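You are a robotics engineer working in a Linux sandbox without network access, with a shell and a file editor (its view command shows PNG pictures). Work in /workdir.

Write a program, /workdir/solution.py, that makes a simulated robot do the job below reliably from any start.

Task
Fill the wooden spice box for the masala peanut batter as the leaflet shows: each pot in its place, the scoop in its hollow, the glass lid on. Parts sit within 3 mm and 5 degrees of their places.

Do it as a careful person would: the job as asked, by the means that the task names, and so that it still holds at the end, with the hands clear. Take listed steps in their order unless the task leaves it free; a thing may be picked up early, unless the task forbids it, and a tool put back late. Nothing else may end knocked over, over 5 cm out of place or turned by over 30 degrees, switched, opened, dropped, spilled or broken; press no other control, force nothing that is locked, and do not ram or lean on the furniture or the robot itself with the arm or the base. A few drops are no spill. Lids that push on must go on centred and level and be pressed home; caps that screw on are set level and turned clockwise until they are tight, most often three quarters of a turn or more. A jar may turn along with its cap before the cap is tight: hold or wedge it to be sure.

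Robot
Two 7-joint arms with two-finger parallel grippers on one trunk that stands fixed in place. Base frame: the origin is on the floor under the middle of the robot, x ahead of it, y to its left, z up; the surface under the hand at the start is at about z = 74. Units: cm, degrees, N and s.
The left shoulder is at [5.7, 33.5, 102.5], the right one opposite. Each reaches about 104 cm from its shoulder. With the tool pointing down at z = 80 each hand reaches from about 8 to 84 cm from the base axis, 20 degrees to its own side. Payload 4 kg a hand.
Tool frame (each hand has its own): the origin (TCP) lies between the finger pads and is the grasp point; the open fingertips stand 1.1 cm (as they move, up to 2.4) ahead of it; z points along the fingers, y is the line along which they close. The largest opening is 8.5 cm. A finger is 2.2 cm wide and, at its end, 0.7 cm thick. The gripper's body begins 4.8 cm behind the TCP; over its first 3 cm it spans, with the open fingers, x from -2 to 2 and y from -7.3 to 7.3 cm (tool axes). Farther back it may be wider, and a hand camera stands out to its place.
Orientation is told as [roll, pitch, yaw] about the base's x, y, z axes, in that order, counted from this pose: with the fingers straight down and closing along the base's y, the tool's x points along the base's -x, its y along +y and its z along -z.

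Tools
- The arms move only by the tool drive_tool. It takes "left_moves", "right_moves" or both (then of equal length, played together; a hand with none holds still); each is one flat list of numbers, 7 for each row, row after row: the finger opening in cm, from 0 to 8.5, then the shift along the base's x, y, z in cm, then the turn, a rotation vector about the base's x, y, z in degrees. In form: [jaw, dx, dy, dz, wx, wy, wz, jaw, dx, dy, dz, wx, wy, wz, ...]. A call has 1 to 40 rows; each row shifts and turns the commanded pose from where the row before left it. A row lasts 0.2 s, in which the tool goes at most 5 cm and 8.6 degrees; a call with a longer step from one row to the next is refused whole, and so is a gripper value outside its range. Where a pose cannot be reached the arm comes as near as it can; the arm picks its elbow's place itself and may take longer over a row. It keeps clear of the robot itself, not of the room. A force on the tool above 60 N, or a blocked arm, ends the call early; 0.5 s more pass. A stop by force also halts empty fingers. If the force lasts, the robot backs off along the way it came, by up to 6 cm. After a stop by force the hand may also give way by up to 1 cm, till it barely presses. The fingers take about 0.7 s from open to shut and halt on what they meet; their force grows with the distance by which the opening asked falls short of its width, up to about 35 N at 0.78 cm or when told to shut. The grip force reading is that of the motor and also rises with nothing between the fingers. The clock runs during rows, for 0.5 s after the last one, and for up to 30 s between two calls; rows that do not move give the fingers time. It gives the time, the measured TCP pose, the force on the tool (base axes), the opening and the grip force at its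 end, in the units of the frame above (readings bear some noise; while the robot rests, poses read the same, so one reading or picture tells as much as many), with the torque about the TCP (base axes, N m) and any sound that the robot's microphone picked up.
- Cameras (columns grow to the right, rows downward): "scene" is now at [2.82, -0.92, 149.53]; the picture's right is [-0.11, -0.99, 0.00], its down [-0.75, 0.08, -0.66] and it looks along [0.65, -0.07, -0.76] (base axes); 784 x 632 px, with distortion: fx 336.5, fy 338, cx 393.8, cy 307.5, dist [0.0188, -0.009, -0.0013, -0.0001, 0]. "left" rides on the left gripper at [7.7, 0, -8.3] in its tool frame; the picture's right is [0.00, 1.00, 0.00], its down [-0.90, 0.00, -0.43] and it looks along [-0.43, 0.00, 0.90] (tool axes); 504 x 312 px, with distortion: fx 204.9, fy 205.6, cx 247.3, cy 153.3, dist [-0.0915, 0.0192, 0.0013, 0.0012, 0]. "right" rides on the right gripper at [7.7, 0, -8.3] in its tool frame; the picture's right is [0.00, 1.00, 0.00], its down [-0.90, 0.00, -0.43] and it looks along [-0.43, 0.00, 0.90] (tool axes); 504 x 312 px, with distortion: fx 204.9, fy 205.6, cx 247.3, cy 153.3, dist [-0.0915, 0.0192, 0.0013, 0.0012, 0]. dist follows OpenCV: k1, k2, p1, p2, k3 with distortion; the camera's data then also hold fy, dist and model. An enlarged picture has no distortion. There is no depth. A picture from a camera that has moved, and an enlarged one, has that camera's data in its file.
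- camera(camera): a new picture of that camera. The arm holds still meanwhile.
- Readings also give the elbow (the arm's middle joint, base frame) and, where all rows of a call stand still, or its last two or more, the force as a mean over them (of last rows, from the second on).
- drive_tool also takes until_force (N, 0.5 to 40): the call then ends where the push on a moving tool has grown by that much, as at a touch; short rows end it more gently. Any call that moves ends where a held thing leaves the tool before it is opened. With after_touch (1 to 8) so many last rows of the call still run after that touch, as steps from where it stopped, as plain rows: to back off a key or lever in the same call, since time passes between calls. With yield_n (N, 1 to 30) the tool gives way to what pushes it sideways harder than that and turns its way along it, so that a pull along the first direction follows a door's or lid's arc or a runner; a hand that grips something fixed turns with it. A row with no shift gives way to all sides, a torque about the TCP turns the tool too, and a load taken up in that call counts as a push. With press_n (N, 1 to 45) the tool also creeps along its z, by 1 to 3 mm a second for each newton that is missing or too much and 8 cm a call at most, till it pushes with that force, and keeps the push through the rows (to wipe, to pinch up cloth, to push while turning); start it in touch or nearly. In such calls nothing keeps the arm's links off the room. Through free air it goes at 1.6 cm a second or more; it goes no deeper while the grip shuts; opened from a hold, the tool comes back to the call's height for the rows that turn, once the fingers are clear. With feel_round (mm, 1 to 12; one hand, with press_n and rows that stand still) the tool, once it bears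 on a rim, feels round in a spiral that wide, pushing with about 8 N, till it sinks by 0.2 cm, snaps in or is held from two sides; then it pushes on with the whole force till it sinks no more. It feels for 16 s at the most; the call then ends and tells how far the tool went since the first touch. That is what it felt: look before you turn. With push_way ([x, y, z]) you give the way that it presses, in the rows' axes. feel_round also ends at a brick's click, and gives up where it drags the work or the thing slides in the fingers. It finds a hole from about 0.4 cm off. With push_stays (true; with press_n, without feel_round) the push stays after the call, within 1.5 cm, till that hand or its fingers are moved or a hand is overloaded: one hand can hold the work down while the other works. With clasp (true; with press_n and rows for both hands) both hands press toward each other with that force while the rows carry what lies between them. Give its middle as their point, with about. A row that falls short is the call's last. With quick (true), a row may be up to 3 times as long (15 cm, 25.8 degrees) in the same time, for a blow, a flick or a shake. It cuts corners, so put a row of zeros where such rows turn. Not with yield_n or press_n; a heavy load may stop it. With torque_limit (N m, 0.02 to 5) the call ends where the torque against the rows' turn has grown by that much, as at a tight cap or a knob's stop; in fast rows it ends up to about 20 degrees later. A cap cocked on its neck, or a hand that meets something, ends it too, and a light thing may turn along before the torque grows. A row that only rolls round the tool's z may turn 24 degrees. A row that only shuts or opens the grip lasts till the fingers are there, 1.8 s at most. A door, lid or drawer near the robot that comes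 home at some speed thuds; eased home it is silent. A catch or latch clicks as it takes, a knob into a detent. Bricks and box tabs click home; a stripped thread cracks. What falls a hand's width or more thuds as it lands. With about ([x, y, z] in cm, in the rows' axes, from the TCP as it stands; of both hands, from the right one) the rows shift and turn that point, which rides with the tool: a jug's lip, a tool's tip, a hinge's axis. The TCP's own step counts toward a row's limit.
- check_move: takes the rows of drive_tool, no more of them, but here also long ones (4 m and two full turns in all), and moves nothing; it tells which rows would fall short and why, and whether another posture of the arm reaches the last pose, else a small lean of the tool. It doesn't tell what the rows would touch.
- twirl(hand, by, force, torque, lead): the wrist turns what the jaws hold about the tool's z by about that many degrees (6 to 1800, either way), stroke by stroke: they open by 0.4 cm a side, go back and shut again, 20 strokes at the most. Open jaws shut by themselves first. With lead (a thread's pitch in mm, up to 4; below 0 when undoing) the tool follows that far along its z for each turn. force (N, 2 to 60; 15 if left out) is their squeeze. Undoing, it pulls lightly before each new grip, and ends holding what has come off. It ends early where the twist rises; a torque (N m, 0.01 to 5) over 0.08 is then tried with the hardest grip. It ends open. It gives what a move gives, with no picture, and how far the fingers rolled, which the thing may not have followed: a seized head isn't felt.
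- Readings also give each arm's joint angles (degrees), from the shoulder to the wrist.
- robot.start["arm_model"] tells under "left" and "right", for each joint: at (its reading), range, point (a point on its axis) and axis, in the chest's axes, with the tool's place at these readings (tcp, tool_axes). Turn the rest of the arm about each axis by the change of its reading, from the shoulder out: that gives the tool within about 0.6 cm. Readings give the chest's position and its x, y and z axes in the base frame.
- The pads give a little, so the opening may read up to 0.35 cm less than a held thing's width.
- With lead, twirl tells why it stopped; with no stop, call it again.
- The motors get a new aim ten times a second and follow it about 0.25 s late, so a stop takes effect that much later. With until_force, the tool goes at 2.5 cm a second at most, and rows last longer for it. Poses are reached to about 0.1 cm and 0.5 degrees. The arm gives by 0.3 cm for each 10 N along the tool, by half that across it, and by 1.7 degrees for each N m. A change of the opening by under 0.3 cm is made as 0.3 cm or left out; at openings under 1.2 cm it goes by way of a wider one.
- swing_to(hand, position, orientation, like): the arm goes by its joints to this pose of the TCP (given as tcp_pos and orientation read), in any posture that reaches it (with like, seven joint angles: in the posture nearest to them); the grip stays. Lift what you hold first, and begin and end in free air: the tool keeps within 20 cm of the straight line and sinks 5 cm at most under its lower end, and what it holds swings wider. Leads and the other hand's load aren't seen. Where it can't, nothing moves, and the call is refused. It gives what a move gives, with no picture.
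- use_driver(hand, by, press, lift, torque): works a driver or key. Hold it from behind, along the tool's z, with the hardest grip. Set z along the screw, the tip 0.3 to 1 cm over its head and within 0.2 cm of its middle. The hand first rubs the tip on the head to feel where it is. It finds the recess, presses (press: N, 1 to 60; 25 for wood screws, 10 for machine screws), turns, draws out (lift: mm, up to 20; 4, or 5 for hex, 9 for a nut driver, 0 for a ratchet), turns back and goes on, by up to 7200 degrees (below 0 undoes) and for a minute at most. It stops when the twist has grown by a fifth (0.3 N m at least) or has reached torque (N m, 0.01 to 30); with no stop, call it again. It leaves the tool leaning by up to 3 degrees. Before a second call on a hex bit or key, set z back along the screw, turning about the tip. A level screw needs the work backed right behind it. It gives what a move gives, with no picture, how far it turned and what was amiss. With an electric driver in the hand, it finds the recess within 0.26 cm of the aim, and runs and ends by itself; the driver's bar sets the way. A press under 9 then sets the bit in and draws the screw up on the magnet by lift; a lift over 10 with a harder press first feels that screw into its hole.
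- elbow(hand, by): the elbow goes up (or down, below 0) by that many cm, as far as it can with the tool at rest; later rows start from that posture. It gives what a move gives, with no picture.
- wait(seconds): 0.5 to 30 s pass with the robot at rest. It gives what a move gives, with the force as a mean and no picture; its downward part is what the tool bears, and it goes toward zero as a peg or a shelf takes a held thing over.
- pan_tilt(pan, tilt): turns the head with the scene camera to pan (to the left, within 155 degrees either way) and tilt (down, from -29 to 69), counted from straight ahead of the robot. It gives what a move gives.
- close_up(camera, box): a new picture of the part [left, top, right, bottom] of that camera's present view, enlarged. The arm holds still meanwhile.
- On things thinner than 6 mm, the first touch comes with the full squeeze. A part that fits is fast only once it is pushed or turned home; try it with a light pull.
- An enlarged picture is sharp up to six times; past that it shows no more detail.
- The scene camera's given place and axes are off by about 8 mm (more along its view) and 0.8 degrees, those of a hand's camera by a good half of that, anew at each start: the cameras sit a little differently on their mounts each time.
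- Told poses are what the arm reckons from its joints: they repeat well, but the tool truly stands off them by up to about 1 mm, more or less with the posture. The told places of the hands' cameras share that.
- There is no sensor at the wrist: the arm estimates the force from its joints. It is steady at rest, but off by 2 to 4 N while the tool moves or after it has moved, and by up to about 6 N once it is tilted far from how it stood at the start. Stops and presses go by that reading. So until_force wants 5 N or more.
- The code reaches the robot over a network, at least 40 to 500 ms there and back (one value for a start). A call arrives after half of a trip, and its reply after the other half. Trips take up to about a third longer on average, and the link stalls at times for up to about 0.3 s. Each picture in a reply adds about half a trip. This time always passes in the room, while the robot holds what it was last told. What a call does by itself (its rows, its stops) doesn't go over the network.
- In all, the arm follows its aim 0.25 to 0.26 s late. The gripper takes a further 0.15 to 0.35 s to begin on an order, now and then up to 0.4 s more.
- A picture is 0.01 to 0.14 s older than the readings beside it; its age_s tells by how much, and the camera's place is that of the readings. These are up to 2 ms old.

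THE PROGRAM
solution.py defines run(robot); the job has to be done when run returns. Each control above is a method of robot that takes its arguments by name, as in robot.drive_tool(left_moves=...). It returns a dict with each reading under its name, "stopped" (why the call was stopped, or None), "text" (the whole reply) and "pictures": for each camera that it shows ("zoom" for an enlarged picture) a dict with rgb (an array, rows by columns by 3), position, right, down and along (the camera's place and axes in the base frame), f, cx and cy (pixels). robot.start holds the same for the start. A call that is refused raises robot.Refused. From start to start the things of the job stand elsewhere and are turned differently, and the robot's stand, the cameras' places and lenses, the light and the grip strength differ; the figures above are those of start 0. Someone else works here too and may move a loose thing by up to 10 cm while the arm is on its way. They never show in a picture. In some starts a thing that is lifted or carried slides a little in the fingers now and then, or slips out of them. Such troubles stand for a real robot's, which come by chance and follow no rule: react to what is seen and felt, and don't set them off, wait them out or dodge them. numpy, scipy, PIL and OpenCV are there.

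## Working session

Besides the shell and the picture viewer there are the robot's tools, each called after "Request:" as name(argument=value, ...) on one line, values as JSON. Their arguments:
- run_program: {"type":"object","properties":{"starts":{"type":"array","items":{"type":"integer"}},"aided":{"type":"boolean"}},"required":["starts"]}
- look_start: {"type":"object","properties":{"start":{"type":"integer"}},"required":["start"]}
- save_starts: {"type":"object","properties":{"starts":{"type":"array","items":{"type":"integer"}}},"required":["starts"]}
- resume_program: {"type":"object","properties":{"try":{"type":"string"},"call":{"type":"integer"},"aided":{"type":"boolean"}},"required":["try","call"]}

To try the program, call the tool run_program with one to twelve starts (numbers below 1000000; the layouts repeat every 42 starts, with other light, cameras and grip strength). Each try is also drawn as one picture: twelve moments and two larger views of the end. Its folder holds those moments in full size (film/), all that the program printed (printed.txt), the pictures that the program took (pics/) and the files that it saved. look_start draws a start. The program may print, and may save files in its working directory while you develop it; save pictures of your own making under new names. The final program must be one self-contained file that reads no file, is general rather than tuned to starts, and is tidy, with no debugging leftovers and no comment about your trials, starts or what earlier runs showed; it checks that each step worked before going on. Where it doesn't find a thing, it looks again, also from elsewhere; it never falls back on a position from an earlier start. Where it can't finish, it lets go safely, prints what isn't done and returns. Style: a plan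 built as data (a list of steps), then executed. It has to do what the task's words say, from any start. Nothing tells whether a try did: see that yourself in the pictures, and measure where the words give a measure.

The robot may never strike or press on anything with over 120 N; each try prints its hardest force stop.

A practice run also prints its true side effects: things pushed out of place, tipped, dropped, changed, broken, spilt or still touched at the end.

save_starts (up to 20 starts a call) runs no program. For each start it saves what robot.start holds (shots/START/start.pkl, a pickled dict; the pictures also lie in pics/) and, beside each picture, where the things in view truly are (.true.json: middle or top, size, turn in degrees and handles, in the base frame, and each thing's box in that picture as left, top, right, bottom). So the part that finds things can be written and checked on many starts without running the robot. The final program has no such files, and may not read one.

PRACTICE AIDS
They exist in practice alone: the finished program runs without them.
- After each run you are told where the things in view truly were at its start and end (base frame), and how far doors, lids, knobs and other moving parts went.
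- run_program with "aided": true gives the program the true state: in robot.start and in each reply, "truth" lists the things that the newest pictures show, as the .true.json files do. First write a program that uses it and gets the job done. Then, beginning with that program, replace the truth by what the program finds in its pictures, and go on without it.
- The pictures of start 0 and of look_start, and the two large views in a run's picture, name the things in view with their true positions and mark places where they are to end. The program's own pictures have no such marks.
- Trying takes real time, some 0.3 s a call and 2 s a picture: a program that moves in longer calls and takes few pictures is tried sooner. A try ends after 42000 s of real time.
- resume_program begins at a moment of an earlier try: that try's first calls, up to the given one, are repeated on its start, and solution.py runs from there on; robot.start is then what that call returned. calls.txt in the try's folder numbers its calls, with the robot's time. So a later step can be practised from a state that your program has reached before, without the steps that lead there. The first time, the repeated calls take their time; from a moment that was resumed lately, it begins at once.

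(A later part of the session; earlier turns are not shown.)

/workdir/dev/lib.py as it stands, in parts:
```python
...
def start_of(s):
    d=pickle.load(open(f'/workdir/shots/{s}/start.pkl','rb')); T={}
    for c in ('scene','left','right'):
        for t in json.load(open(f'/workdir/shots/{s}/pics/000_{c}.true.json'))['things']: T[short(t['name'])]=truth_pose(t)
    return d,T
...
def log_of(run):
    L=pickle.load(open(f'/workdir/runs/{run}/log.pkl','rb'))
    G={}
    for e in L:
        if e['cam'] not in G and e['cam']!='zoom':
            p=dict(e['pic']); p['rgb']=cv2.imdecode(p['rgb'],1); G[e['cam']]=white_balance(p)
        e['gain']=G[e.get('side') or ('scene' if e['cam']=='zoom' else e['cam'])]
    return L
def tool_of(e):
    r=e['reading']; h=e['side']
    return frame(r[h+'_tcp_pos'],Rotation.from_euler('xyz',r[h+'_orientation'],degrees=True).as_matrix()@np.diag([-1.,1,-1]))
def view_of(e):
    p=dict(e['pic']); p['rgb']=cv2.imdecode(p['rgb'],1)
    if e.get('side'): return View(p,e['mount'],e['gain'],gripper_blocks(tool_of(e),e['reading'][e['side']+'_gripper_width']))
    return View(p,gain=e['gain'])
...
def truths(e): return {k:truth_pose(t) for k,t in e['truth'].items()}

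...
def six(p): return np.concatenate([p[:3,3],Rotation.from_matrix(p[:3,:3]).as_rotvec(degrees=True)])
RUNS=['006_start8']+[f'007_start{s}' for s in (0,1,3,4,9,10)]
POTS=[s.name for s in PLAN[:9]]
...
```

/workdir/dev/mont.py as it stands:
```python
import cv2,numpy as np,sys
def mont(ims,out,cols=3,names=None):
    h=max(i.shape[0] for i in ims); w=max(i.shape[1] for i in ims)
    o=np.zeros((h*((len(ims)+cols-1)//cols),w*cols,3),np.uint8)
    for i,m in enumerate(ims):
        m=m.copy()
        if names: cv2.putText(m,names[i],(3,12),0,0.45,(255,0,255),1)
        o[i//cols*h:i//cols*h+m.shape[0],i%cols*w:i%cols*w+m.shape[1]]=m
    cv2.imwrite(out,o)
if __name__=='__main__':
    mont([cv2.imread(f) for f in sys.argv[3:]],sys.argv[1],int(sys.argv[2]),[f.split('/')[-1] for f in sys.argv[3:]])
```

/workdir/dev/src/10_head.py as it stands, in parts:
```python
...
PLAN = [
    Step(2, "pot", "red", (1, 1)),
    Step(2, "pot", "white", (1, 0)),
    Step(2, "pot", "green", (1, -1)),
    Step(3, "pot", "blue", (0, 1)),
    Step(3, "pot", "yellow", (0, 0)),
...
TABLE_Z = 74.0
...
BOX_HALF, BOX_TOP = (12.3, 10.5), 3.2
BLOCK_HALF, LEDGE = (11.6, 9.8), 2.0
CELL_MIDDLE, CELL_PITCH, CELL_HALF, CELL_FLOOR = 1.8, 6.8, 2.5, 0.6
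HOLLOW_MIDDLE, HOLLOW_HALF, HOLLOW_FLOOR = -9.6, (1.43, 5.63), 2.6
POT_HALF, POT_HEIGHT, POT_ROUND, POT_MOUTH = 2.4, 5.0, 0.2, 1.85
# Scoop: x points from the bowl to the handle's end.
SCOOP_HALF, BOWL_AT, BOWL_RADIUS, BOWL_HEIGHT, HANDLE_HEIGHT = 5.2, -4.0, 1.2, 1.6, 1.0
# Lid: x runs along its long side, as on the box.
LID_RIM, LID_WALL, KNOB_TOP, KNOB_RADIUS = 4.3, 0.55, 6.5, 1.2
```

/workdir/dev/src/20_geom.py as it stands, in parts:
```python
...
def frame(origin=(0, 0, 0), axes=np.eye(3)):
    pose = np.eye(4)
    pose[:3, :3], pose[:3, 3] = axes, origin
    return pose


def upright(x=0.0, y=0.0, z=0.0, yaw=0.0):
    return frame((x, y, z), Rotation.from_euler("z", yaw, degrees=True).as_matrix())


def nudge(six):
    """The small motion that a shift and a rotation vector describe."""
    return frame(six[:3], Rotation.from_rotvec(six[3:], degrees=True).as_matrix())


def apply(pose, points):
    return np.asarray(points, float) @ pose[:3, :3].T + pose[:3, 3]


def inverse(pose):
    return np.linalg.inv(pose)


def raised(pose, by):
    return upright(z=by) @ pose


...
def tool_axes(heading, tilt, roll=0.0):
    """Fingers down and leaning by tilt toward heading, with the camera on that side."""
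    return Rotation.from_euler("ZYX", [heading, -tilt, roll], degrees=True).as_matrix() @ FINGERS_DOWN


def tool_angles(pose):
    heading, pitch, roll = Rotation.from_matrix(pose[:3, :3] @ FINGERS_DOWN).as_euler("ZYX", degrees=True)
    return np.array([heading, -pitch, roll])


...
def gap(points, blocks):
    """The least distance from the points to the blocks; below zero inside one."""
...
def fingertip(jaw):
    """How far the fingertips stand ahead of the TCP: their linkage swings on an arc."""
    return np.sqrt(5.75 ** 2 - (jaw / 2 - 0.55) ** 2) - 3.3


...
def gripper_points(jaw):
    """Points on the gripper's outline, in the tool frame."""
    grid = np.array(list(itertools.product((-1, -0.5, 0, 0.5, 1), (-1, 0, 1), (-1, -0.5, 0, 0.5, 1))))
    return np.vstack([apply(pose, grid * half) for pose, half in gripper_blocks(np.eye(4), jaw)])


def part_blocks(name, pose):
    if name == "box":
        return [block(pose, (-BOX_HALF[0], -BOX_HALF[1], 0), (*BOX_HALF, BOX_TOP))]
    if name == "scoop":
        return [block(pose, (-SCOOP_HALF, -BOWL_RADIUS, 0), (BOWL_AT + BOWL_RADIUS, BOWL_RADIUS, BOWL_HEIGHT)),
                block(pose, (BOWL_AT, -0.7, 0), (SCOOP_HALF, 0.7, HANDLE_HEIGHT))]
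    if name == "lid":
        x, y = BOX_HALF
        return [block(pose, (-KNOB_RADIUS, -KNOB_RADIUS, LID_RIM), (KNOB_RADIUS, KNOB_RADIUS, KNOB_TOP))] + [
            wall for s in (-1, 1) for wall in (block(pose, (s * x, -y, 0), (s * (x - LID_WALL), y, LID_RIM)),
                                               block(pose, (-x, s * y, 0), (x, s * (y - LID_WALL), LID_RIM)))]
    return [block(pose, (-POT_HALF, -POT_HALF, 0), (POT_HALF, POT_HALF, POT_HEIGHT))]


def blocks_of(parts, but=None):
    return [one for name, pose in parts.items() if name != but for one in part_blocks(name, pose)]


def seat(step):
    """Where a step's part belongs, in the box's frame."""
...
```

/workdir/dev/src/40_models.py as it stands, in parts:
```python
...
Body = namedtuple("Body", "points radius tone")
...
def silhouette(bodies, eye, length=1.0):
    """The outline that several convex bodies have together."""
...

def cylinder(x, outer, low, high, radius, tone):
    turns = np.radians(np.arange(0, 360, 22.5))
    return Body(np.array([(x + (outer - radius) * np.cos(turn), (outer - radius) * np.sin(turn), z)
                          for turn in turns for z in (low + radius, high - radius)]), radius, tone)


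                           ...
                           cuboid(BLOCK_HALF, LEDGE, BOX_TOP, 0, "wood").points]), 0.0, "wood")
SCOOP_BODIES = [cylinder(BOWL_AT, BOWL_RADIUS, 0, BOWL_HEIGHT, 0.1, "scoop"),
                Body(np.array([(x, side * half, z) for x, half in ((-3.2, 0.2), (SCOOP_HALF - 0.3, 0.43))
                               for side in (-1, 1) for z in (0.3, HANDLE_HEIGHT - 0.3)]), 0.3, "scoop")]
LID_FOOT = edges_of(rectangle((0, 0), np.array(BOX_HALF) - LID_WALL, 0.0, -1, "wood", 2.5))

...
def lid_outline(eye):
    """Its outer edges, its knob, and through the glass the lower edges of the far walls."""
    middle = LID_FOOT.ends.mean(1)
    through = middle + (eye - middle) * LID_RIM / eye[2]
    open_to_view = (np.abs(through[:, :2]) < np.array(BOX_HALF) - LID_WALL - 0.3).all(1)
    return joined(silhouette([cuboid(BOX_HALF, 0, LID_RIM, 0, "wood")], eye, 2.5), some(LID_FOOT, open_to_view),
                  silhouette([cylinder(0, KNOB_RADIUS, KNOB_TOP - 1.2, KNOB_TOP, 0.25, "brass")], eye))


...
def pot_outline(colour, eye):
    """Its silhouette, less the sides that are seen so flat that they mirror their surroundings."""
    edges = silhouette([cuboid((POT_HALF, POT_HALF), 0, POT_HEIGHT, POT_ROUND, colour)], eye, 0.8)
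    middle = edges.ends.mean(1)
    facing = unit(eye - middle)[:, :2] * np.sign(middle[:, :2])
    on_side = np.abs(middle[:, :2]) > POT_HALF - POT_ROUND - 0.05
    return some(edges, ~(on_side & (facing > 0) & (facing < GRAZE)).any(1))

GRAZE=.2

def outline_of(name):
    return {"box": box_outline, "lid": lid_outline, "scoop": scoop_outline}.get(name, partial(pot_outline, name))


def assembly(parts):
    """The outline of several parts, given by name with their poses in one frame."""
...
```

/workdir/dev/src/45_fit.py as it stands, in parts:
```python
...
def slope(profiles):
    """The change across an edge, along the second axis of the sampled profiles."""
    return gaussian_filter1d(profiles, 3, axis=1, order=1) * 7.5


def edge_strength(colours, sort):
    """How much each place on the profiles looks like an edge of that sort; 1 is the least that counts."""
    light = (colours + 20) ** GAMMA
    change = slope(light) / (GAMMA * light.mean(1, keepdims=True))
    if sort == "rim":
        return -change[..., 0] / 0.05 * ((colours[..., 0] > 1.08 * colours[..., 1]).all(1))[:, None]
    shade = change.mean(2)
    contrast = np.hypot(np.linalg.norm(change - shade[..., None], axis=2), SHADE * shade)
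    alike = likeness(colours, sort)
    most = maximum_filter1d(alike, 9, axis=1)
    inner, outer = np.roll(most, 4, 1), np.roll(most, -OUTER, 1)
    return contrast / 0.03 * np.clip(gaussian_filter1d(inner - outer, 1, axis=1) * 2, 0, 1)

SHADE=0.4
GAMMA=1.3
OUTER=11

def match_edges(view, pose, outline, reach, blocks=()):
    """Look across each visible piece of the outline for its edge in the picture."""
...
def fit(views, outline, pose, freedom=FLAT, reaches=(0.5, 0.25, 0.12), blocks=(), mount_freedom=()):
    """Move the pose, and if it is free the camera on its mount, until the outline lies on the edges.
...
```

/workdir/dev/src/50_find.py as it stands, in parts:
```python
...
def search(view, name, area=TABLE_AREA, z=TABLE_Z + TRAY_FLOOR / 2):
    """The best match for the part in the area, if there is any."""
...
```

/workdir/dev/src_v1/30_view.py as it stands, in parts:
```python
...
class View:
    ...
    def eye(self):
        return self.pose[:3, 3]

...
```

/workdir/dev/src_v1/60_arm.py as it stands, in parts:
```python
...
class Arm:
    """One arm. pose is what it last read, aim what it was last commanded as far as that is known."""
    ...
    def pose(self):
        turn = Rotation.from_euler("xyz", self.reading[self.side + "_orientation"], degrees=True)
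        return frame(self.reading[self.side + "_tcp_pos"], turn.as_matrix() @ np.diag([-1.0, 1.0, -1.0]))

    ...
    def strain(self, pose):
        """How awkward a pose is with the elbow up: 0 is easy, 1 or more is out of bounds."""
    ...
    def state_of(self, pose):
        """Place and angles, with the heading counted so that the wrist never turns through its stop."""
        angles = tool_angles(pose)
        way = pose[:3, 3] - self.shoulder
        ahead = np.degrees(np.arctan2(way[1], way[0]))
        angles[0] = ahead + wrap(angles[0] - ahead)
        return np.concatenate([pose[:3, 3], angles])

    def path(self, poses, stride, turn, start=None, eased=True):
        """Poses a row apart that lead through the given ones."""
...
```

```bash
cd /workdir/dev && python - <<'E'
import re
def sub(f,a,b):
    s=open(f).read(); assert a in s,(f,a); open(f,'w').write(s.replace(a,b))
sub('src/10_head.py','SCOOP_HALF, BOWL_AT, BOWL_RADIUS, BOWL_HEIGHT, HANDLE_HEIGHT = 5.2, -4.0, 1.2, 1.6, 1.0','SCOOP_HALF, SCOOP_HEIGHT, BOWL_AT, BOWL_RADIUS = 5.25, 1.58, -4.02, 1.23')
sub('src/10_head.py','POT_HALF, POT_HEIGHT, POT_ROUND, POT_MOUTH = 2.4, 5.0, 0.2, 1.85','POT_HALF, POT_HEIGHT, POT_ROUND = 2.4, 5.0, 0.2')
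sub('src/20_geom.py','BOWL_RADIUS, BOWL_HEIGHT)),','BOWL_RADIUS, SCOOP_HEIGHT)),')
sub('src/20_geom.py','0.7, HANDLE_HEIGHT))]','0.7, SCOOP_HEIGHT))]')
sub('src/40_models.py','''def cylinder(x, outer, low, high, radius, tone):
    turns = np.radians(np.arange(0, 360, 22.5))
    return Body(np.array([(x + (outer - radius) * np.cos(turn), (outer - radius) * np.sin(turn), z)
                          for turn in turns for z in (low + radius, high - radius)]), radius, tone)
''','''def cone(x, foot, top, low, high, radius, tone):
    turns = np.radians(np.arange(0, 360, 22.5))
    return Body(np.array([(x + (outer - radius) * np.cos(turn), (outer - radius) * np.sin(turn), z) for turn in turns
                          for outer, z in ((foot, low + radius), (top, high - radius))]), radius, tone)
''')
sub('src/40_models.py','''SCOOP_BODIES = [cylinder(BOWL_AT, BOWL_RADIUS, 0, BOWL_HEIGHT, 0.1, "scoop"),
                Body(np.array([(x, side * half, z) for x, half in ((-3.2, 0.2), (SCOOP_HALF - 0.3, 0.43))
                               for side in (-1, 1) for z in (0.3, HANDLE_HEIGHT - 0.3)]), 0.3, "scoop")]
''','''SCOOP_BODIES = [cone(BOWL_AT, 0.85, BOWL_RADIUS, 0, SCOOP_HEIGHT, 0.1, "scoop"),
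                Body(np.array([(x, side * half, z) for x, half in ((-3.2, 0.1), (SCOOP_HALF - 0.35, 0.32))
                               for side in (-1, 1) for z in (0.35, SCOOP_HEIGHT - 0.35)]), 0.35, "scoop")]
KNOB_BODY = cone(0, KNOB_RADIUS, KNOB_RADIUS, KNOB_TOP - 1.2, KNOB_TOP, 0.25, "brass")
''')
sub('src/40_models.py','silhouette([cylinder(0, KNOB_RADIUS, KNOB_TOP - 1.2, KNOB_TOP, 0.25, "brass")], eye))','silhouette([KNOB_BODY], eye))')
sub('src/40_models.py','(facing < GRAZE)).any(1))\n\nGRAZE=.2\n','(facing < 0.2)).any(1))\n\n')
sub('src/45_fit.py','''    light = (colours + 20) ** GAMMA
    change = slope(light) / (GAMMA * light.mean(1, keepdims=True))''','''    light = (colours + 20) ** 1.3
    change = slope(light) / (1.3 * light.mean(1, keepdims=True))''')
sub('src/45_fit.py','SHADE * shade','0.4 * shade')
sub('src/45_fit.py','-OUTER','-11')
sub('src/45_fit.py','\nSHADE=0.4\nGAMMA=1.3\nOUTER=11\n','\n')
E
cat > g1.py <<'E'
from lib import *
import time
# calibration and stand-off assembly fits on logs
S={s.name:s for s in PLAN}
for run in RUNS:
    L=log_of(run); print('==',run)
    mounts={}
    for side in('left','right'):
        C=[e for e in L if e['tag']=='cal' and e['side']==side]
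        V=[view_of(e) for e in C]; T=truths(C[0]); 
        t=time.time(); s=search(V[1],'box',((60,85),(-35,20)),TABLE_Z); t1=time.time()-t
        others=blocks_of({k:T[k] for k in T if 'tray' not in k},but='box')
        f=fit(V,box_outline,s.pose,(3,3,.05,.002,.002,20),(.9,.6,.4,.25,.12),mount_freedom=(.4,)*6)
        old=[e for e in L if e['tag']=='hover' and e['side']==side]
        print(side,'search',round(s.score,2),six(inverse(T['box'])@s.pose)[[0,1,5]],round(t1,1),'fit',six(inverse(T['box'])@f.pose)[[0,1,2,5]],round(f.support,2),f.count,'mount',six(f.mount),'vs old',six(inverse(old[0]['mount'])@f.mount) if old else '')
    done=[]
    for e in L:
        if e['tag']=='placed' and e['name'] not in done: done.append(e['name'])
        if e['tag'] in('standoff','over') and e['cam']!='zoom':
            v=view_of(e); T=truths(e); held=tool_of(e)@inverse(e['hold'])
            A=assembly({'box':np.eye(4),**{n:seat(S[n]) for n in done}})
            bl=part_blocks(e['name'],held); t=time.time()
            f=fit([v],A,T['box']@nudge([.15,-.15,0,0,0,.5]),(1,1,.1,.1,.1,3),(.4,.25,.12),bl); t=time.time()-t
            g=fit([v],box_outline,T['box']@nudge([.15,-.15,0,0,0,.5]),(1,1,.1,.1,.1,3),(.4,.25,.12),bl+[b for n in done for b in part_blocks(n,T['box']@seat(S[n]))])
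            st=seat(S[e['name']])
            print('  %-8s %-7s %s'%(e['tag'],e['name'],e['side'][0]),six(inverse(T['box']@st)@f.pose@st)[[0,1,2,5]],round(f.support,2),f.count,'| box only',six(inverse(T['box']@st)@g.pose@st)[[0,1,2,5]],round(g.support,2),g.count,round(t,2))
E
python g1.py > g1.out; head -80 g1.out
```

```text
== 006_start8
left search 0.62 [-0.26 -0.3  -0.  ] 4.3 fit [-0.05  0.   -0.08 -0.75] 0.94 313 mount [-0.25 -0.29 -0.65 -0.38 -0.32  0.36] vs old [-0.03  0.    0.08 -0.01  0.05  0.07]
right search 0.86 [-0.11 -0.3  -1.  ] 4.4 fit [ 0.01  0.01 -0.   -0.46] 0.92 311 mount [-0.1  -0.04  0.3   0.39 -0.27 -0.07] vs old [ 0.02  0.03  0.01  0.07 -0.04 -0.19]
  standoff red     l [-0.06 -0.07  0.04 -0.69] 0.88 51 | box only [-0.06 -0.07  0.04 -0.69] 0.88 51 0.02
  over     red     l [ 0.02 -0.07  0.01 -0.83] 0.77 24 | box only [ 0.02 -0.07  0.01 -0.83] 0.77 24 0.02
  standoff white   l [-0.08 -0.02  0.04 -0.57] 0.84 38 | box only [-0.07 -0.03  0.03 -0.65] 0.84 27 0.02
  over     white   l [-0.07 -0.01  0.06 -0.32] 0.95 20 | box only [-0.04 -0.03  0.06 -0.63] 1.0 10 0.02
  standoff green   r [ 0.03 -0.03  0.1  -0.46] 0.87 72 | box only [ 0.03 -0.06  0.07 -0.58] 0.82 42 0.03
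  over     green   r [ 0.06  0.    0.08 -0.45] 0.77 40 | box only [ 0.04 -0.04  0.05 -0.55] 0.68 21 0.03
  standoff blue    l [ 0.06 -0.04 -0.   -0.56] 0.83 82 | box only [ 0.08 -0.04  0.03 -0.71] 0.88 43 0.03
  over     blue    l [ 0.1   0.01  0.02 -0.63] 0.8 65 | box only [ 0.09 -0.01  0.01 -0.72] 0.81 30 0.04
  standoff yellow  r [ 0.08 -0.02  0.05 -0.49] 0.87 67 | box only [ 0.07 -0.05  0.04 -0.65] 0.92 34 0.04
  over     yellow  r [ 0.07  0.06  0.06 -0.47] 0.9 89 | box only [ 0.09  0.02  0.08 -0.69] 0.81 30 0.04
  standoff black   l [-0.01 -0.01  0.03 -0.52] 0.78 84 | box only [-0.06 -0.02 -0.02 -0.76] 0.77 27 0.05
  over     black   l [ 0.    0.02  0.01 -0.46] 0.8 71 | box only [-0.02 -0.02  0.01 -0.69] 0.78 14 0.05
  standoff pink    r [ 0.18  0.03  0.05 -0.49] 0.81 84 | box only [ 0.15  0.04 -0.04 -0.64] 1.0 28 0.05
  over     pink    r [ 0.14  0.08  0.05 -0.57] 0.77 49 | box only [ 0.11 -0.14 -0.08 -0.69] 0.9 19 0.05
  standoff purple  l [ 0.12  0.05  0.01 -0.64] 0.84 85 | box only [ 0.09  0.05  0.02 -0.69] 0.94 31 0.05
  over     purple  l [ 0.13  0.04  0.03 -0.47] 0.76 68 | box only [ 0.19  0.1   0.13 -1.23] 0.95 19 0.05
  standoff orange  l [ 0.05  0.03  0.05 -0.6 ] 0.83 101 | box only [ 0.03  0.02  0.02 -0.66] 0.84 27 0.06
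  over     orange  l [ 0.13  0.07  0.05 -0.38] 0.75 74 | box only [ 0.14  0.07  0.03 -0.73] 0.62 10 0.06
  standoff scoop   r [-0.11  0.14  0.06 -0.39] 0.75 74 | box only [-0.13  0.11 -0.1  -0.74] 0.64 9 0.07
  over     scoop   r [-0.07  0.17  0.12 -0.34] 0.72 52 | box only [-0.13  0.12  0.01 -0.65] 1.0 10 0.06
  standoff lid     r [ 0.07 -0.02  0.01 -0.54] 0.46 38 | box only [ 0.06 -0.15 -0.01 -0.65] 0.47 7 0.07
  over     lid     r [ 0.05  0.07 -0.02 -0.45] 0.43 58 | box only [ 0.12 -0.07  0.05 -0.52] 0.46 6 0.07
== 007_start0
left search 0.77 [-0.25  0.05  0.  ] 4.8 fit [-0.08  0.02 -0.02  0.55] 0.94 319 mount [-0.01 -0.26  0.81 -0.3  -0.11 -0.43] vs old [-0.06 -0.04  0.05 -0.11  0.11 -0.31]
right search 0.7 [-0.4  0.2  0. ] 5.0 fit [-0.08  0.06  0.04  0.37] 0.93 314 mount [ 0.14 -0.35 -0.61 -0.32  0.22 -0.23] vs old [-0.03 -0.   -0.01  0.01  0.05 -0.06]
  standoff red     l [-0.1   0.01  0.08  0.33] 0.98 50 | box only [-0.1   0.01  0.08  0.33] 0.98 50 0.02
  over     red     l [-0.08 -0.01  0.11  0.2 ] 0.96 26 | box only [-0.08 -0.01  0.11  0.2 ] 0.96 26 0.02
  standoff white   r [-0.07  0.03  0.07  0.24] 0.93 56 | box only [-0.09  0.05  0.08  0.4 ] 0.96 45 0.03
  over     white   r [-0.04  0.    0.02  0.44] 0.89 25 | box only [-0.02  0.02  0.05  0.35] 0.83 15 0.03
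  standoff green   r [-0.02  0.05  0.12  0.34] 0.89 74 | box only [-0.03  0.05  0.12  0.36] 0.86 42 0.03
  over     green   r [-0.05  0.08  0.08  0.38] 0.75 40 | box only [-0.04  0.05  0.1   0.38] 0.8 20 0.03
  standoff blue    l [-0.02 -0.01  0.11  0.11] 0.83 83 | box only [-0.06 -0.    0.06  0.28] 0.85 47 0.04
  over     blue    l [-0.03 -0.07  0.09  0.05] 0.8 64 | box only [-0.09 -0.04  0.09  0.32] 0.83 29 0.04
  standoff yellow  r [-0.09 -0.05  0.06  0.24] 0.86 68 | box only [-0.08 -0.04  0.07  0.21] 0.81 34 0.04
  over     yellow  r [-0.06  0.02  0.1   0.27] 0.81 83 | box only [-0.06  0.03  0.1   0.33] 0.7 23 0.04
  standoff black   l [-0.03 -0.04  0.09  0.36] 0.73 74 | box only [-0.07 -0.04  0.04  0.28] 0.59 22 0.05
  over     black   l [-0.05 -0.04  0.14  0.4 ] 0.8 72 | box only [-0.08 -0.04  0.11  0.32] 0.61 11 0.05
  standoff pink    l [-0.04 -0.04  0.05  0.19] 0.84 67 | box only [-0.05 -0.05  0.03  0.25] 0.88 44 0.04
  over     pink    l [-0.04 -0.06  0.07  0.29] 0.73 61 | box only [-0.03 -0.05  0.05  0.14] 0.91 30 0.05
  standoff purple  r [-0.01  0.02  0.03  0.28] 0.85 113 | box only [-0.05  0.04 -0.01  0.2 ] 0.68 27 0.05
  over     purple  r [0.01 0.04 0.05 0.16] 0.74 75 | box only [-0.01  0.03  0.03  0.15] 0.54 20 0.05
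  standoff orange  l [-0.07 -0.07  0.13  0.17] 0.69 80 | box only [-0.06 -0.06  0.08  0.33] 0.65 28 0.06
  over     orange  l [ 0.06 -0.07  0.12  0.34] 0.64 76 | box only [-0.02 -0.02  0.    0.07] 0.44 12 0.06
  standoff scoop   l [ 0.07 -0.11  0.06 -0.03] 0.7 69 | box only [ 0.12 -0.11 -0.01  0.5 ] 0.68 23 0.06
  over     scoop   l [ 0.11 -0.11  0.06  0.08] 0.65 48 | box only [ 0.14 -0.14 -0.03  0.43] 0.65 13 0.06
  standoff lid     r [-0.11  0.09 -0.02  0.43] 0.4 34 | box only [-0.    0.05 -0.    0.88] 0.28 5 0.07
  over     lid     r [-0.08  0.03 -0.    0.53] 0.44 56 | box only [-0.04  0.24 -0.    0.45] 0.21 3 0.08
== 007_start1
left search 0.79 [-0.2 -0.2  1. ] 4.8 fit [-0.01 -0.   -0.09  0.76] 0.94 313 mount [-0.09 -0.23 -0.27 -0.44 -0.19 -0.08] vs old [-0.01 -0.03  0.06 -0.05  0.02  0.07]
right search 0.66 [-0.05 -0.15  0.  ] 4.8 fit [-0.13 -0.    0.01  0.13] 0.91 306 mount [-0.06  0.19  1.02  0.44 -0.42 -0.04] vs old [-0.01 -0.   -0.03  0.01  0.01 -0.24]
  standoff red     r [-0.16 -0.02 -0.02 -0.1 ] 0.88 37 | box only [-0.16 -0.02 -0.02 -0.1 ] 0.88 37 0.02
  over     red     r [-0.16  0.03 -0.06  0.03] 0.82 18 | box only [-0.16  0.03 -0.06  0.03] 0.82 18 0.02
  standoff white   l [-0.01  0.04 -0.02  0.84] 0.95 58 | box only [-0.01  0.04 -0.01  0.86] 0.96 46 0.02
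  over     white   l [-0.02 -0.02 -0.03  0.91] 0.75 21 | box only [-0.01 -0.    0.01  0.87] 0.83 15 0.03
  standoff green   r [-0.14  0.03  0.04 -0.08] 0.88 60 | box only [-0.15  0.02  0.02 -0.12] 0.88 35 0.03
  over     green   r [-0.08  0.03  0.05 -0.06] 0.78 35 | box only [-0.09  0.01  0.02 -0.1 ] 0.84 16 0.03
  standoff blue    l [-0.05  0.03 -0.08  0.84] 0.82 81 | box only [-0.04  0.04 -0.04  0.79] 0.81 44 0.03
  over     blue    l [-0.02 -0.02 -0.02  0.8 ] 0.81 63 | box only [-0.03 -0.01 -0.01  0.86] 0.74 26 0.03
  standoff yellow  r [-0.14 -0.02 -0.07 -0.06] 0.85 67 | box only [-0.16 -0.04 -0.03 -0.18] 0.75 30 0.04
  over     yellow  r [-0.2   0.04 -0.02 -0.03] 0.73 57 | box only [-0.17 -0.01  0.03 -0.24] 0.68 17 0.04
  standoff black   r [-0.11  0.01 -0.04 -0.06] 0.84 73 | box only [-0.14 -0.01 -0.05 -0.17] 0.66 31 0.04
  over     black   r [-0.12  0.06  0.01 -0.  ] 0.72 63 | box only [-0.08  0.02  0.05  0.03] 0.68 13 0.05
  standoff pink    r [-0.19 -0.03 -0.02 -0.12] 0.83 52 | box only [-0.19 -0.03 -0.01 -0.16] 0.82 41 0.05
  over     pink    r [-0.13 -0.02  0.   -0.4 ] 0.87 67 | box only [-0.15 -0.02  0.01 -0.16] 0.78 25 0.05
  standoff purple  l [-0.02  0.01 -0.07  0.94] 0.87 85 | box only [-0.01  0.02 -0.06  0.85] 0.86 32 0.05
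  over     purple  l [-0.01 -0.06 -0.04  0.85] 0.79 71 | box only [ 0.04 -0.01  0.08  0.66] 0.81 17 0.05
  standoff orange  l [-0.01 -0.01 -0.05  0.81] 0.79 95 | box only [-0.02 -0.   -0.06  0.81] 0.75 30 0.06
  over     orange  l [ 0.01 -0.05 -0.02  0.93] 0.77 80 | box only [ 0.01 -0.07 -0.04  0.88] 0.57 12 0.06
  standoff scoop   l [ 0.12 -0.03 -0.03  0.87] 0.81 94 | box only [ 0.11 -0.03 -0.08  0.87] 0.76 22 0.07
  over     scoop   l [ 0.1  -0.08 -0.03  0.78] 0.71 67 | box only [ 0.13 -0.07 -0.07  0.86] 1.0 17 0.06
  standoff lid     r [-0.19 -0.03 -0.02  0.41] 0.47 53 | box only [-0.04 -0.15  0.    0.34] 0.04 1 0.07
  over     lid     r [-0.13  0.02 -0.02 -0.15] 0.33 41 | box only [ 0.05 -0.21  0.    0.69] 0.18 2 0.07
== 007_start3
left search 0.79 [0.39 0.76 0.  ] 4.5 fit [ 0.17  0.17 -0.03  0.13] 0.93 312 mount [ 0.47 -0.13 -0.21 -0.07  0.32 -0.43] vs old [-0.08  0.03  0.05  0.04  0.14 -0.15]
right search 0.82 [ 0.05 -0.05  0.  ] 4.6 fit [ 0.17  0.    0.05 -0.01] 0.93 314 mount [ 0.09 -0.28  0.22 -0.4  -0.24 -0.04] vs old [-0.06 -0.04  0.   -0.08  0.1  -0.03]
  standoff red     r [ 0.17 -0.08  0.09  0.01] 0.93 56 | box only [ 0.17 -0.08  0.09  0.01] 0.93 56 0.02
  over     red     r [ 0.17 -0.12  0.08  0.06] 0.76 26 | box only [ 0.17 -0.12  0.08  0.06] 0.76 26 0.02
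```

```bash
cd /workdir && grep -n -B3 -A8 "left the tool" runs/007_start10/printed.txt | cut -c1-260 | head -40; cat dev/t2.py
```

```text
17-    drive l 5 55.1 [58.88, 31.53, 82.92] [0.0, 34.9, -77.7] w 7.25 0.1 F [-2.1, -2.2, 0.8] J [38, 60, 42, 73, -3, 70, -110]   ('T', [58.7, 32.3, 77.3], 12.0, 0, 'in', [-2.6, -0.0, 5.1])
18-    drive l 7 57.1 [58.88, 31.48, 80.11] [0.0, 34.9, -77.7] w 7.25 0.0 F [-3.0, -1.4, 1.7] J [38, 62, 41, 73, -4, 68, -111]   ('T', [58.7, 32.3, 77.3], 12.0, 0, 'in', [-0.9, -0.0, 2.8])
19-    drive l 3 59.2 [58.89, 31.48, 80.15] [0.0, 34.9, -77.7] w 4.81 26.6 F [-3.4, -2.0, 2.5] J [38, 62, 41, 73, -4, 68, -111]   ('T', [58.7, 32.3, 77.3], 12.0, 0, 'in', [-0.9, -0.0, 2.8])
20:    drive l 7 61.0 [58.95, 31.5, 86.56] [0.1, 34.8, -78.2] w 3.85 0.1 F [-2.4, -0.1, 0.8] J [38, 57, 43, 72, -2, 73, -108] stopped in row 6 (left hand): the held thing left the tool;   ('T', [58.9, 32.2, 77.3], 12.0, 0, 'in', [-4.7, 0.1, 8.0])
21-Traceback (most recent call last):
22-  File "solution.py", line 673, in run
23-    try: job(rec)
24-         ~~~^^^^^
25-  File "solution.py", line 714, in job
26-    a.move(R[2],stride=2.); tag('lifted',a,name=st.name,hold=hold); a.look()
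27-    ~~~~~~^^^^^^^^^^^^^^^^
28-  File "solution.py", line 498, in move
29-    raise Trouble(f"the {self.side} arm did not get where it was sent ({stopped})")
30:<run_path>.Trouble: the left arm did not get where it was sent (stopped in row 6 (left hand): the held thing left the tool; the commanded pose is now the measured one)
from lib import *
import time
class R: pass
for s in range(30):
    d,T=start_of(s); r=R(); r.start=d
    arms=[Arm(r,'left'),Arm(r,'right')]; out=[]; t=time.time()
    for st in PLAN:
        others=[b for n,p in T.items() if n!=st.name and 'tray' not in n for b in part_blocks(n,p)]
        goal=T['box']@seat(st)
        g=grasps(arms,st.kind,T[st.name],goal,others)
        out.append(f"{st.name[:3]}:"+(f"{g[0].arm.side[0]}{tool_angles(g[0].hold)[1]:.0f}/{g[0].cost:.1f}"+('' if g[0].jaw==KINDS[st.kind].jaws[0] else f'j{g[0].jaw}') if g else 'NONE'))
        T[st.name]=goal
    print(s,round(T['box'][1,3]),' '.join(out),round(time.time()-t))
```

```bash
cd /workdir/dev && cat > src/70_grasp.py <<'E'
# ---------------------------------------------------------------- choosing a grasp

# width: what the fingers close on; jaws: openings to come in with, the best first;
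# turns: the turns about z that leave the part as it was; hover: how far over its grasp the hand looks;
# depth: how deep the part goes into its place; play: how far it may be off before it catches there.
Kind = namedtuple("Kind", "width jaws turns hover depth")
KINDS = {
    "pot": Kind(2 * POT_HALF, (7.2, 6.6, 6.1, 5.6), (0, 90, 180, 270), 7.0, BOX_TOP - CELL_FLOOR),
    "scoop": Kind(1.15, (3.8, 3.0, 2.2), (0,), 8.5, BOX_TOP - HOLLOW_FLOOR),
    "lid": Kind(2 * KNOB_RADIUS, (5.5, 4.0), (0, 180), 7.0, CELL_FLOOR + POT_HEIGHT - LEDGE),
}
CARRY_Z = TABLE_Z + 8.3
Grasp = namedtuple("Grasp", "cost arm hold jaw turn")


def holds(kind):
    """The tool poses, in the part's frame, at which it can be held."""
    headings, tilts, lowest, middle = {
        "pot": (range(0, 360, 90), range(0, 51, 5), POT_HEIGHT - 2.05, (0, 0, POT_HEIGHT - 0.8)),
        "scoop": ((0, 180), range(0, 36, 5), 0.55, (-0.4, 0, 1.1)),
        "lid": (range(0, 360, 15), range(5, 36, 5), LID_RIM + 0.3, (0, 0, KNOB_TOP - 0.6)),
    }[kind]
    for heading, tilt in itertools.product(headings, tilts):
        axes = tool_axes(heading, tilt)
        tip_height = lowest + 1.1 * abs(axes[2, 0])
        to_tip = (tip_height - middle[2]) / axes[2, 2]
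        yield frame(middle + (to_tip - fingertip(KINDS[kind].width)) * axes[:, 2], axes)


def carried(part):
    """The part's pose at the height at which it passes over everything else."""
    return raised(part, CARRY_Z - part[2, 3])


def route(kind, hold, part, goal):
    """The tool's poses from over the part to its goal."""
    return [raised(part @ hold, KINDS[kind].hover), part @ hold, carried(part) @ hold,
            carried(goal) @ hold, goal @ hold]


def best_jaw(kind, tool, others):
    """The opening that leaves the most room on both sides of the fingers, and that room."""
    others = [b for b in others if np.linalg.norm(b.pose[:3, 3] - tool[:3, 3]) < 16 + b.half.max()]
    choices = []
    for jaw in KINDS[kind].jaws:
        room = min(gap(apply(tool, gripper_points(jaw)), others), (jaw - KINDS[kind].width) / 2)
        choices.append((round(room, 1), jaw))
    return max(choices)


def grasps(arms, kind, part, goal, others):
    """The ways in which one arm can take the part to the goal, the easiest first."""
    found = []
    for hold in holds(kind):
        room = None
        for arm in arms:
            taking = max(arm.strain(pose) for pose in route(kind, hold, part, goal)[:3])
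            for turn in KINDS[kind].turns if taking < 1 else ():
                poses = route(kind, hold, part, goal @ upright(yaw=turn))
                putting = max(arm.strain(pose) for pose in poses[3:])
                if putting >= 1:
                    continue
                between = max(arm.strain(pose) for pose in arm.path(poses[3:4], 12, 35, poses[2], eased=False))
                room, jaw = best_jaw(kind, part @ hold, others) if room is None else (room, jaw)
                if between < 1.3 and room >= 0.15:
                    swing = abs(arm.state_of(poses[3])[3] - arm.state_of(poses[2])[3])
                    cost = (taking ** 2 + putting ** 2 + 0.5 * between ** 2 + 2.5 * max(0, 0.9 - room) ** 2
                            + ((tool_angles(hold)[1] - 18) / 40) ** 2 + swing / 900)
                    found.append(Grasp(cost, arm, hold, jaw, turn))
    return sorted(found, key=lambda grasp: grasp.cost)


E
cat > t2.py <<'E'
from lib import *
import time
class R: pass
for s in range(30):
    d,T=start_of(s); r=R(); r.start=d
    arms=[Arm(r,'left'),Arm(r,'right')]; out=[]; t=time.time(); notes=[]
    for st in PLAN:
        others=[b for n,p in T.items() if n!=st.name and 'tray' not in n for b in part_blocks(n,p)]
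        goal=T['box']@seat(st)
        g=grasps(arms,st.kind,T[st.name],goal,others)
        out.append(f"{st.name[:3]}:"+(f"{g[0].arm.side[0]}{tool_angles(g[0].hold)[1]:.0f}/{g[0].cost:.1f}"+('' if g[0].jaw==KINDS[st.kind].jaws[0] else f'j{g[0].jaw}') if g else 'NONE'))
        if not g: notes.append((st.name,six(T[st.name])[[0,1,2,5]].round().tolist(),'goal',goal[:2,3].round().tolist(),'free:',len(grasps(arms,st.kind,T[st.name],goal,[]))))
        T[st.name]=goal
    print(s,round(T['box'][1,3]),' '.join(out),round(time.time()-t),notes or '')
E
python t2.py
```

```text
0 -9 red:l35/0.5 whi:r35/1.1j6.6 gre:r20/0.2 blu:l25/0.1 yel:r20/0.0 bla:r35/0.6j6.6 pin:l20/0.0 pur:r20/0.1 ora:l30/0.3 sco:l20/0.0 lid:r20/0.1 1 
1 -5 red:r40/0.4 whi:r40/1.7j5.6 gre:r25/0.3 blu:l20/0.1 yel:r20/0.1 bla:r20/0.1 pin:r15/0.1 pur:r20/0.0j6.6 ora:l25/0.3 sco:l10/0.3 lid:r20/0.1 1 
2 -18 red:r25/0.0 whi:r20/0.2j6.6 gre:r20/0.0 blu:r25/0.2 yel:r10/0.0 bla:NONE pin:r15/0.0j6.6 pur:l35/0.3 ora:r30/0.4 sco:r20/0.0 lid:r20/0.1 1 [('black', [72.0, 37.0, 74.0, 42.0], 'goal', [74.0, -25.0], 'free:', 0)]
3 -14 red:r25/0.1 whi:r30/0.7 gre:r20/0.1j6.6 blu:l30/0.1 yel:r10/0.0 bla:l40/1.9 pin:l20/0.1 pur:r15/0.0 ora:l35/0.6 sco:r20/0.0 lid:r20/0.1 1 
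4 -6 red:l35/0.2 whi:r35/0.4 gre:r25/0.2 blu:l25/0.1 yel:r20/0.0 bla:r15/0.0 pin:r10/0.1 pur:l20/0.0 ora:l30/0.3 sco:l20/0.2 lid:r20/0.1 1 
5 -17 red:r25/0.1 whi:r25/0.1 gre:r20/0.2 blu:l35/0.4j6.6 yel:r20/0.0 bla:NONE pin:r15/0.1 pur:r30/0.2 ora:r30/0.4 sco:r15/0.0 lid:r20/0.1 1 [('black', [80.0, 35.0, 74.0, -91.0], 'goal', [75.0, -24.0], 'free:', 0)]
6 -6 red:l30/0.4 whi:l40/0.4 gre:r25/0.2 blu:l20/0.0 yel:r15/0.1 bla:r20/0.0 pin:r20/0.1 pur:r20/0.0 ora:l20/0.3 sco:NONE lid:r20/0.1 1 [('scoop', [79.0, 16.0, 75.0, -174.0], 'goal', [63.0, -5.0], 'free:', 0)]
7 -8 red:r35/0.4 whi:r25/0.3 gre:r25/0.8j6.1 blu:l25/0.1 yel:r20/0.1 bla:l35/0.8 pin:r20/0.0 pur:l25/0.0 ora:l30/0.4 sco:r15/0.0 lid:r20/0.1 1 
8 -7 red:l30/0.1 whi:l35/0.3 gre:r20/0.1 blu:l20/0.1 yel:r20/0.0 bla:l35/0.2 pin:r10/0.0 pur:l20/0.1 ora:l30/0.2 sco:r10/0.4j3.0 lid:r20/0.1 1 
9 -18 red:r25/0.2 whi:r20/0.0 gre:r20/0.2 blu:l35/0.2 yel:r10/0.1 bla:r20/0.1 pin:r20/0.1 pur:r10/0.1 ora:r35/0.3 sco:r20/0.0 lid:r20/0.1 1 
10 -10 red:l35/0.8 whi:r30/0.2 gre:r25/0.2 blu:l25/0.1 yel:r20/0.1j6.6 bla:r20/0.1 pin:r10/0.1 pur:l25/0.1 ora:l35/0.5 sco:r20/0.0 lid:r20/0.1 1 
11 -18 red:l45/0.8j6.6 whi:r25/0.0 gre:r20/0.2 blu:l30/0.7 yel:r20/0.1 bla:r20/0.1 pin:r15/0.0 pur:r15/0.0 ora:r30/0.4 sco:r20/0.1 lid:r20/0.1 1 
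12 -10 red:l30/0.4 whi:l40/0.7 gre:r20/0.1 blu:l25/0.1 yel:r10/0.1 bla:l40/0.8 pin:r10/0.0 pur:r15/0.0 ora:l30/0.3 sco:r15/0.5 lid:r20/0.1 1 
13 -12 red:l40/0.4 whi:r30/0.1 gre:r20/0.2 blu:l25/0.2 yel:r15/0.1 bla:r15/0.1 pin:r10/0.1 pur:r15/0.0 ora:l35/0.6 sco:r10/0.4 lid:r20/0.1 1 
14 -17 red:l45/1.3 whi:r30/0.4 gre:r20/0.2 blu:l35/0.4 yel:r10/0.1 bla:NONE pin:r10/0.1 pur:r20/0.0 ora:r25/0.3 sco:r15/0.0 lid:r20/0.1 1 [('black', [73.0, 30.0, 74.0, 11.0], 'goal', [75.0, -24.0], 'free:', 0)]
15 -12 red:r30/0.1 whi:l50/0.7 gre:r20/0.0 blu:l25/0.2 yel:r15/0.1 bla:r40/1.0 pin:l20/0.1 pur:r15/0.0j6.6 ora:l45/0.6 sco:r20/0.0 lid:r20/0.1 1 
16 -8 red:r35/0.2 whi:l40/1.1 gre:r20/0.2 blu:l20/0.0 yel:r15/0.1 bla:r45/0.9 pin:r15/0.1 pur:l20/0.0 ora:l25/0.1 sco:l15/0.1 lid:r20/0.1 1 
17 4 red:l25/0.2 whi:l30/0.3 gre:r25/0.3 blu:l20/0.1 yel:l15/0.1 bla:l20/0.1 pin:l30/0.2 pur:l20/0.0 ora:l15/0.0 sco:r15/0.0 lid:r20/0.1 1 
18 -19 red:r25/0.1 whi:r20/0.0 gre:r20/0.1 blu:l35/0.5 yel:r10/0.0 bla:r15/0.0 pin:r15/0.1 pur:r15/0.0 ora:r30/0.3 sco:l35/0.2 lid:r20/0.1 1 
19 -20 red:r35/1.4 whi:r20/0.0 gre:r20/0.1 blu:l35/0.7 yel:r10/0.0 bla:r40/1.8 pin:r15/0.1 pur:r15/0.1 ora:r25/0.2 sco:r10/0.3 lid:r20/0.1 1 
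20 -13 red:r30/0.1 whi:l50/1.1 gre:r20/0.0 blu:l30/0.2 yel:r10/0.1 bla:r45/0.8j6.6 pin:r15/0.0 pur:r20/0.1 ora:l35/0.6 sco:r20/0.0 lid:r20/0.1 1 
21 -16 red:r25/0.2 whi:NONE gre:r20/0.2 blu:l35/0.2 yel:r10/0.1 bla:NONE pin:r10/0.1 pur:r30/0.2 ora:r30/0.4 sco:r20/0.0 lid:r20/0.1 1 [('white', [78.0, 31.0, 74.0, -117.0], 'goal', [82.0, -16.0], 'free:', 0), ('black', [62.0, 34.0, 74.0, 5.0], 'goal', [76.0, -23.0], 'free:', 0)]
22 -16 red:r30/0.1 whi:r30/0.6 gre:r20/0.1 blu:l35/0.2 yel:r10/0.1 bla:r40/0.5 pin:r20/0.0 pur:r20/0.0 ora:r30/0.5 sco:r20/0.0 lid:r20/0.1 1 
23 -6 red:r35/0.2 whi:r30/0.1 gre:r25/0.3j6.1 blu:l25/0.1 yel:r20/0.1 bla:r25/0.3 pin:r10/0.1 pur:l20/0.0 ora:l30/0.3 sco:l15/0.1 lid:r20/0.1 1 
24 -8 red:r30/0.4 whi:r30/0.1 gre:r20/0.2 blu:l25/0.1 yel:r20/0.1 bla:l40/0.5 pin:r20/0.0 pur:l20/0.0 ora:l30/0.3 sco:l-0/1.9 lid:r20/0.1 1 
25 -18 red:r35/0.6 whi:r20/0.0 gre:r20/0.1 blu:l35/0.4 yel:r20/0.0 bla:r30/0.3 pin:r10/0.1 pur:r15/0.1 ora:r30/0.3 sco:l25/0.4 lid:r20/0.1 1 
26 2 red:l30/0.1 whi:l35/0.2 gre:r30/0.4 blu:l15/0.1 yel:r25/0.1 bla:l25/0.3 pin:l30/0.1 pur:l15/0.1 ora:l15/0.1 sco:l5/0.4 lid:r20/0.1 1 
27 -12 red:r25/0.3j6.6 whi:r25/0.0 gre:r20/0.0 blu:l25/0.2 yel:r10/0.1 bla:l50/0.8 pin:r10/0.1 pur:l25/0.1 ora:l45/0.6 sco:r20/0.0 lid:r20/0.1 1 
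28 -9 red:r30/0.2 whi:r30/0.3 gre:r25/0.2 blu:l25/0.1 yel:r15/0.1 bla:l45/1.0 pin:r10/0.1 pur:l25/0.1 ora:l35/0.5 sco:r20/0.0 lid:r20/0.1 1 
29 -12 red:r30/0.2 whi:r25/0.0 gre:r20/0.2 blu:l30/0.1 yel:r10/0.1 bla:l50/0.9 pin:r10/0.1 pur:r20/0.0 ora:l35/0.6 sco:r20/0.0 lid:r20/0.1 1 
```

```bash
cd /workdir/dev && cat > g2.py <<'E'
from lib import *
import time
S={s.name:s for s in PLAN}
rng=np.random.default_rng(0)
# zoom axes equal the main camera's?
L=log_of(RUNS[1]); print([ (e['tag'],np.round(e['pic']['along'],3).tolist()) for e in L[:3]])
print(L[0]['reading'].keys())
Z={'scoop':[],'lid':[]}; W={'pot':[],'lid':[]}; G={'pot':[],'lid':[]}
for run in RUNS:
    L=log_of(run); done=[]; lat={}
    for e in L:
        n=e.get('name')
        if e['tag']=='placed' and n not in done: done.append(n)
        if n in Z and e['tag'] in('hover','open','placed') and e['cam']!='zoom':
            v=view_of(e); T=truths(e)
            bl=blocks_of({k:T[k] for k in T if 'tray' not in k and k!='box'},but=n)
            f=fit([v],outline_of(n),T[n]@nudge([.1,.1,.3,0,0,1]),LEVEL,(.4,.25,.12),bl if n=='scoop' else ())
            print(run,n,e['tag'],six(inverse(T[n])@f.pose)[[0,1,2,5]],round(f.support,2),f.count)
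        if e['tag']=='standoff' and e['cam']=='zoom' and n in POTS:
            v=view_of(e); tool=tool_of(e); h=tool_angles(e['hold'])[0]; held=tool@inverse(e['hold'])@upright(yaw=round(h/90)*90)
            f=fit([v],outline_of(n),held,(.3,.2,.5,.2,1,.7),(.25,.12))
            lat.setdefault(e['side'],[]).append((n[:3],round(float(apply(inverse(tool),apply(f.pose,(0,0,2.5)))[1]),2)))
        if e['tag']=='over' and e['cam']!='zoom':
            v=view_of(e); T=truths(e); held=tool_of(e)@inverse(e['hold'])
            A=assembly({'box':np.eye(4),**{n:seat(S[n]) for n in done}}); bl=part_blocks(n,held); k='lid' if n=='lid' else 'pot'
            f=fit([v],A,T['box'],(1,1,.1,.1,.1,3),(.4,.25,.12),bl); G[k].append((f.support,f.count))
            for _ in range(6 if n=='lid' else 2):
                a=rng.uniform(0,7); r=rng.uniform(1.5,10)
                f=fit([v],A,T['box']@upright(r*np.cos(a),r*np.sin(a)),(1,1,.1,.1,.1,3),(.4,.25,.12),bl); W[k].append((f.support,f.count))
    print(run,lat)
for k in W: print(k,'good',np.percentile(G[k],[0,5,50],axis=0).T,'wrong',np.percentile(W[k],[50,95,100],axis=0).T)
E
python g2.py
```

```text
[('', [0.652, -0.071, -0.755]), ('', [0.431, -0.001, -0.902]), ('', [0.43, 0.001, -0.903])]
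dict_keys(['stopped', 'clock', 'left_tcp_pos', 'left_orientation', 'left_force', 'left_moment', 'left_gripper_width', 'left_gripper_force', 'left_joint angles', 'left_elbow', 'right_tcp_pos', 'right_orientation', 'right_force', 'right_moment', 'right_gripper_width', 'right_gripper_force', 'right_joint angles', 'right_elbow', 'chest position', 'chest axes', 'head pan, tilt'])
006_start8 scoop hover [ 0.03 -0.05  0.11  0.23] 0.94 31
006_start8 scoop open [ 0.03 -0.05 -0.    0.13] 0.93 28
006_start8 scoop placed [-0.11  0.02  0.24 -0.64] 0.73 24
006_start8 lid hover [ 0.1  -0.07 -0.04 -0.12] 0.78 53
006_start8 lid open [ 0.13 -0.08 -0.04 -0.23] 0.73 38
006_start8 lid placed [ 0.06  0.02 -0.07 -0.49] 0.5 35
006_start8 {'left': [('red', -0.09), ('whi', -0.03), ('blu', -0.09), ('bla', -0.11), ('pur', -0.12), ('ora', -0.09)], 'right': [('gre', -0.02), ('yel', -0.04), ('pin', 0.08)]}
007_start0 scoop hover [-0.02 -0.07  0.07  0.39] 0.97 30
007_start0 scoop open [-0.07 -0.08  0.06  0.45] 0.96 27
007_start0 scoop placed [ 0.26 -0.09  0.53  0.45] 0.81 25
007_start0 lid hover [ 0.09 -0.01  0.    0.03] 0.76 53
007_start0 lid open [ 0.03 -0.05 -0.03  0.13] 0.73 40
007_start0 lid placed [-0.05  0.04 -0.07  0.68] 0.48 35
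007_start0 {'left': [('red', 0.11), ('blu', 0.07), ('bla', -0.12), ('pin', 0.1), ('ora', 0.09)], 'right': [('whi', 0.06), ('gre', 0.03), ('yel', 0.01), ('pur', -0.01)]}
007_start1 scoop hover [0.48 0.05 0.69 0.42] 0.97 29
007_start1 scoop open [ 0.02  0.03 -0.    0.66] 0.93 25
007_start1 scoop hover [0.45 0.04 0.65 0.4 ] 0.97 29
007_start1 scoop open [0.02 0.   0.02 0.64] 0.96 26
007_start1 scoop placed [ 0.22 -0.1   0.22  0.82] 0.7 21
007_start1 lid hover [ 0.05  0.2  -0.14 -0.54] 0.67 44
007_start1 lid open [ 0.02  0.16 -0.1  -0.5 ] 0.66 35
007_start1 lid placed [ 0.12  0.02 -0.11 -0.22] 0.49 35
007_start1 {'right': [('red', -0.02), ('gre', -0.09), ('yel', -0.0), ('bla', 0.17), ('pin', -0.03)], 'left': [('whi', 0.09), ('blu', 0.15), ('pur', 0.12), ('ora', 0.1)]}
007_start3 scoop hover [0.01 0.25 0.13 0.16] 0.94 30
007_start3 scoop open [0.03 0.23 0.1  0.4 ] 0.9 28
007_start3 scoop placed [0.03 0.13 0.16 0.41] 0.79 26
007_start3 lid hover [-0.   -0.13 -0.03  0.22] 0.6 43
007_start3 lid open [-0.04 -0.12  0.01  0.2 ] 0.65 35
007_start3 lid placed [0.03 0.01 0.46 0.04] 0.42 30
007_start3 {'right': [('red', 0.09), ('whi', 0.12), ('gre', 0.11), ('yel', 0.1), ('pur', 0.11)], 'left': [('blu', -0.02), ('bla', -0.28), ('pin', -0.06), ('ora', -0.09)]}
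007_start4 scoop hover [ 0.21  0.03  0.57 -0.21] 0.97 30
007_start4 scoop open [-0.07  0.01  0.07 -0.17] 0.93 26
007_start4 scoop placed [ 0.24 -0.21  0.3   0.15] 0.87 27
007_start4 lid hover [ 0.19  0.03 -0.09 -0.09] 0.69 50
007_start4 lid open [ 0.17  0.02 -0.07 -0.08] 0.69 37
007_start4 lid placed [ 0.12 -0.11 -0.09 -0.5 ] 0.55 40
007_start4 {'left': [('red', 0.08), ('blu', 0.07), ('pur', 0.09), ('ora', 0.07)], 'right': [('whi', -0.04), ('gre', -0.05), ('yel', -0.09), ('bla', -0.09), ('pin', -0.08)]}
007_start9 scoop hover [-0.06  0.05  0.09 -1.27] 0.94 31
007_start9 scoop open [-0.1   0.03  0.11 -1.18] 0.91 29
007_start9 scoop placed [ 0.02 -0.01  0.55 -0.76] 0.79 26
007_start9 lid hover [-0.04 -0.09 -0.04 -0.83] 0.69 47
007_start9 lid open [-0.04 -0.11 -0.01 -0.8 ] 0.69 35
007_start9 lid placed [-0.07  0.07 -0.03 -0.82] 0.53 38
007_start9 {'right': [('red', 0.02), ('whi', 0.14), ('gre', 0.06), ('yel', 0.04), ('bla', 0.07), ('pin', 0.09), ('pur', 0.05), ('ora', 0.07)], 'left': [('blu', -0.03)]}
007_start10 {}
pot good [[ 0.41  0.61  0.76]
 [18.   23.85 56.  ]] wrong [[ 0.07  0.33  1.  ]
 [ 4.5  14.15 29.  ]]
lid good [[ 0.29  0.3   0.38]
 [37.   38.   51.  ]] wrong [[ 0.04  0.11  0.13]
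 [ 4.   11.75 17.  ]]
```

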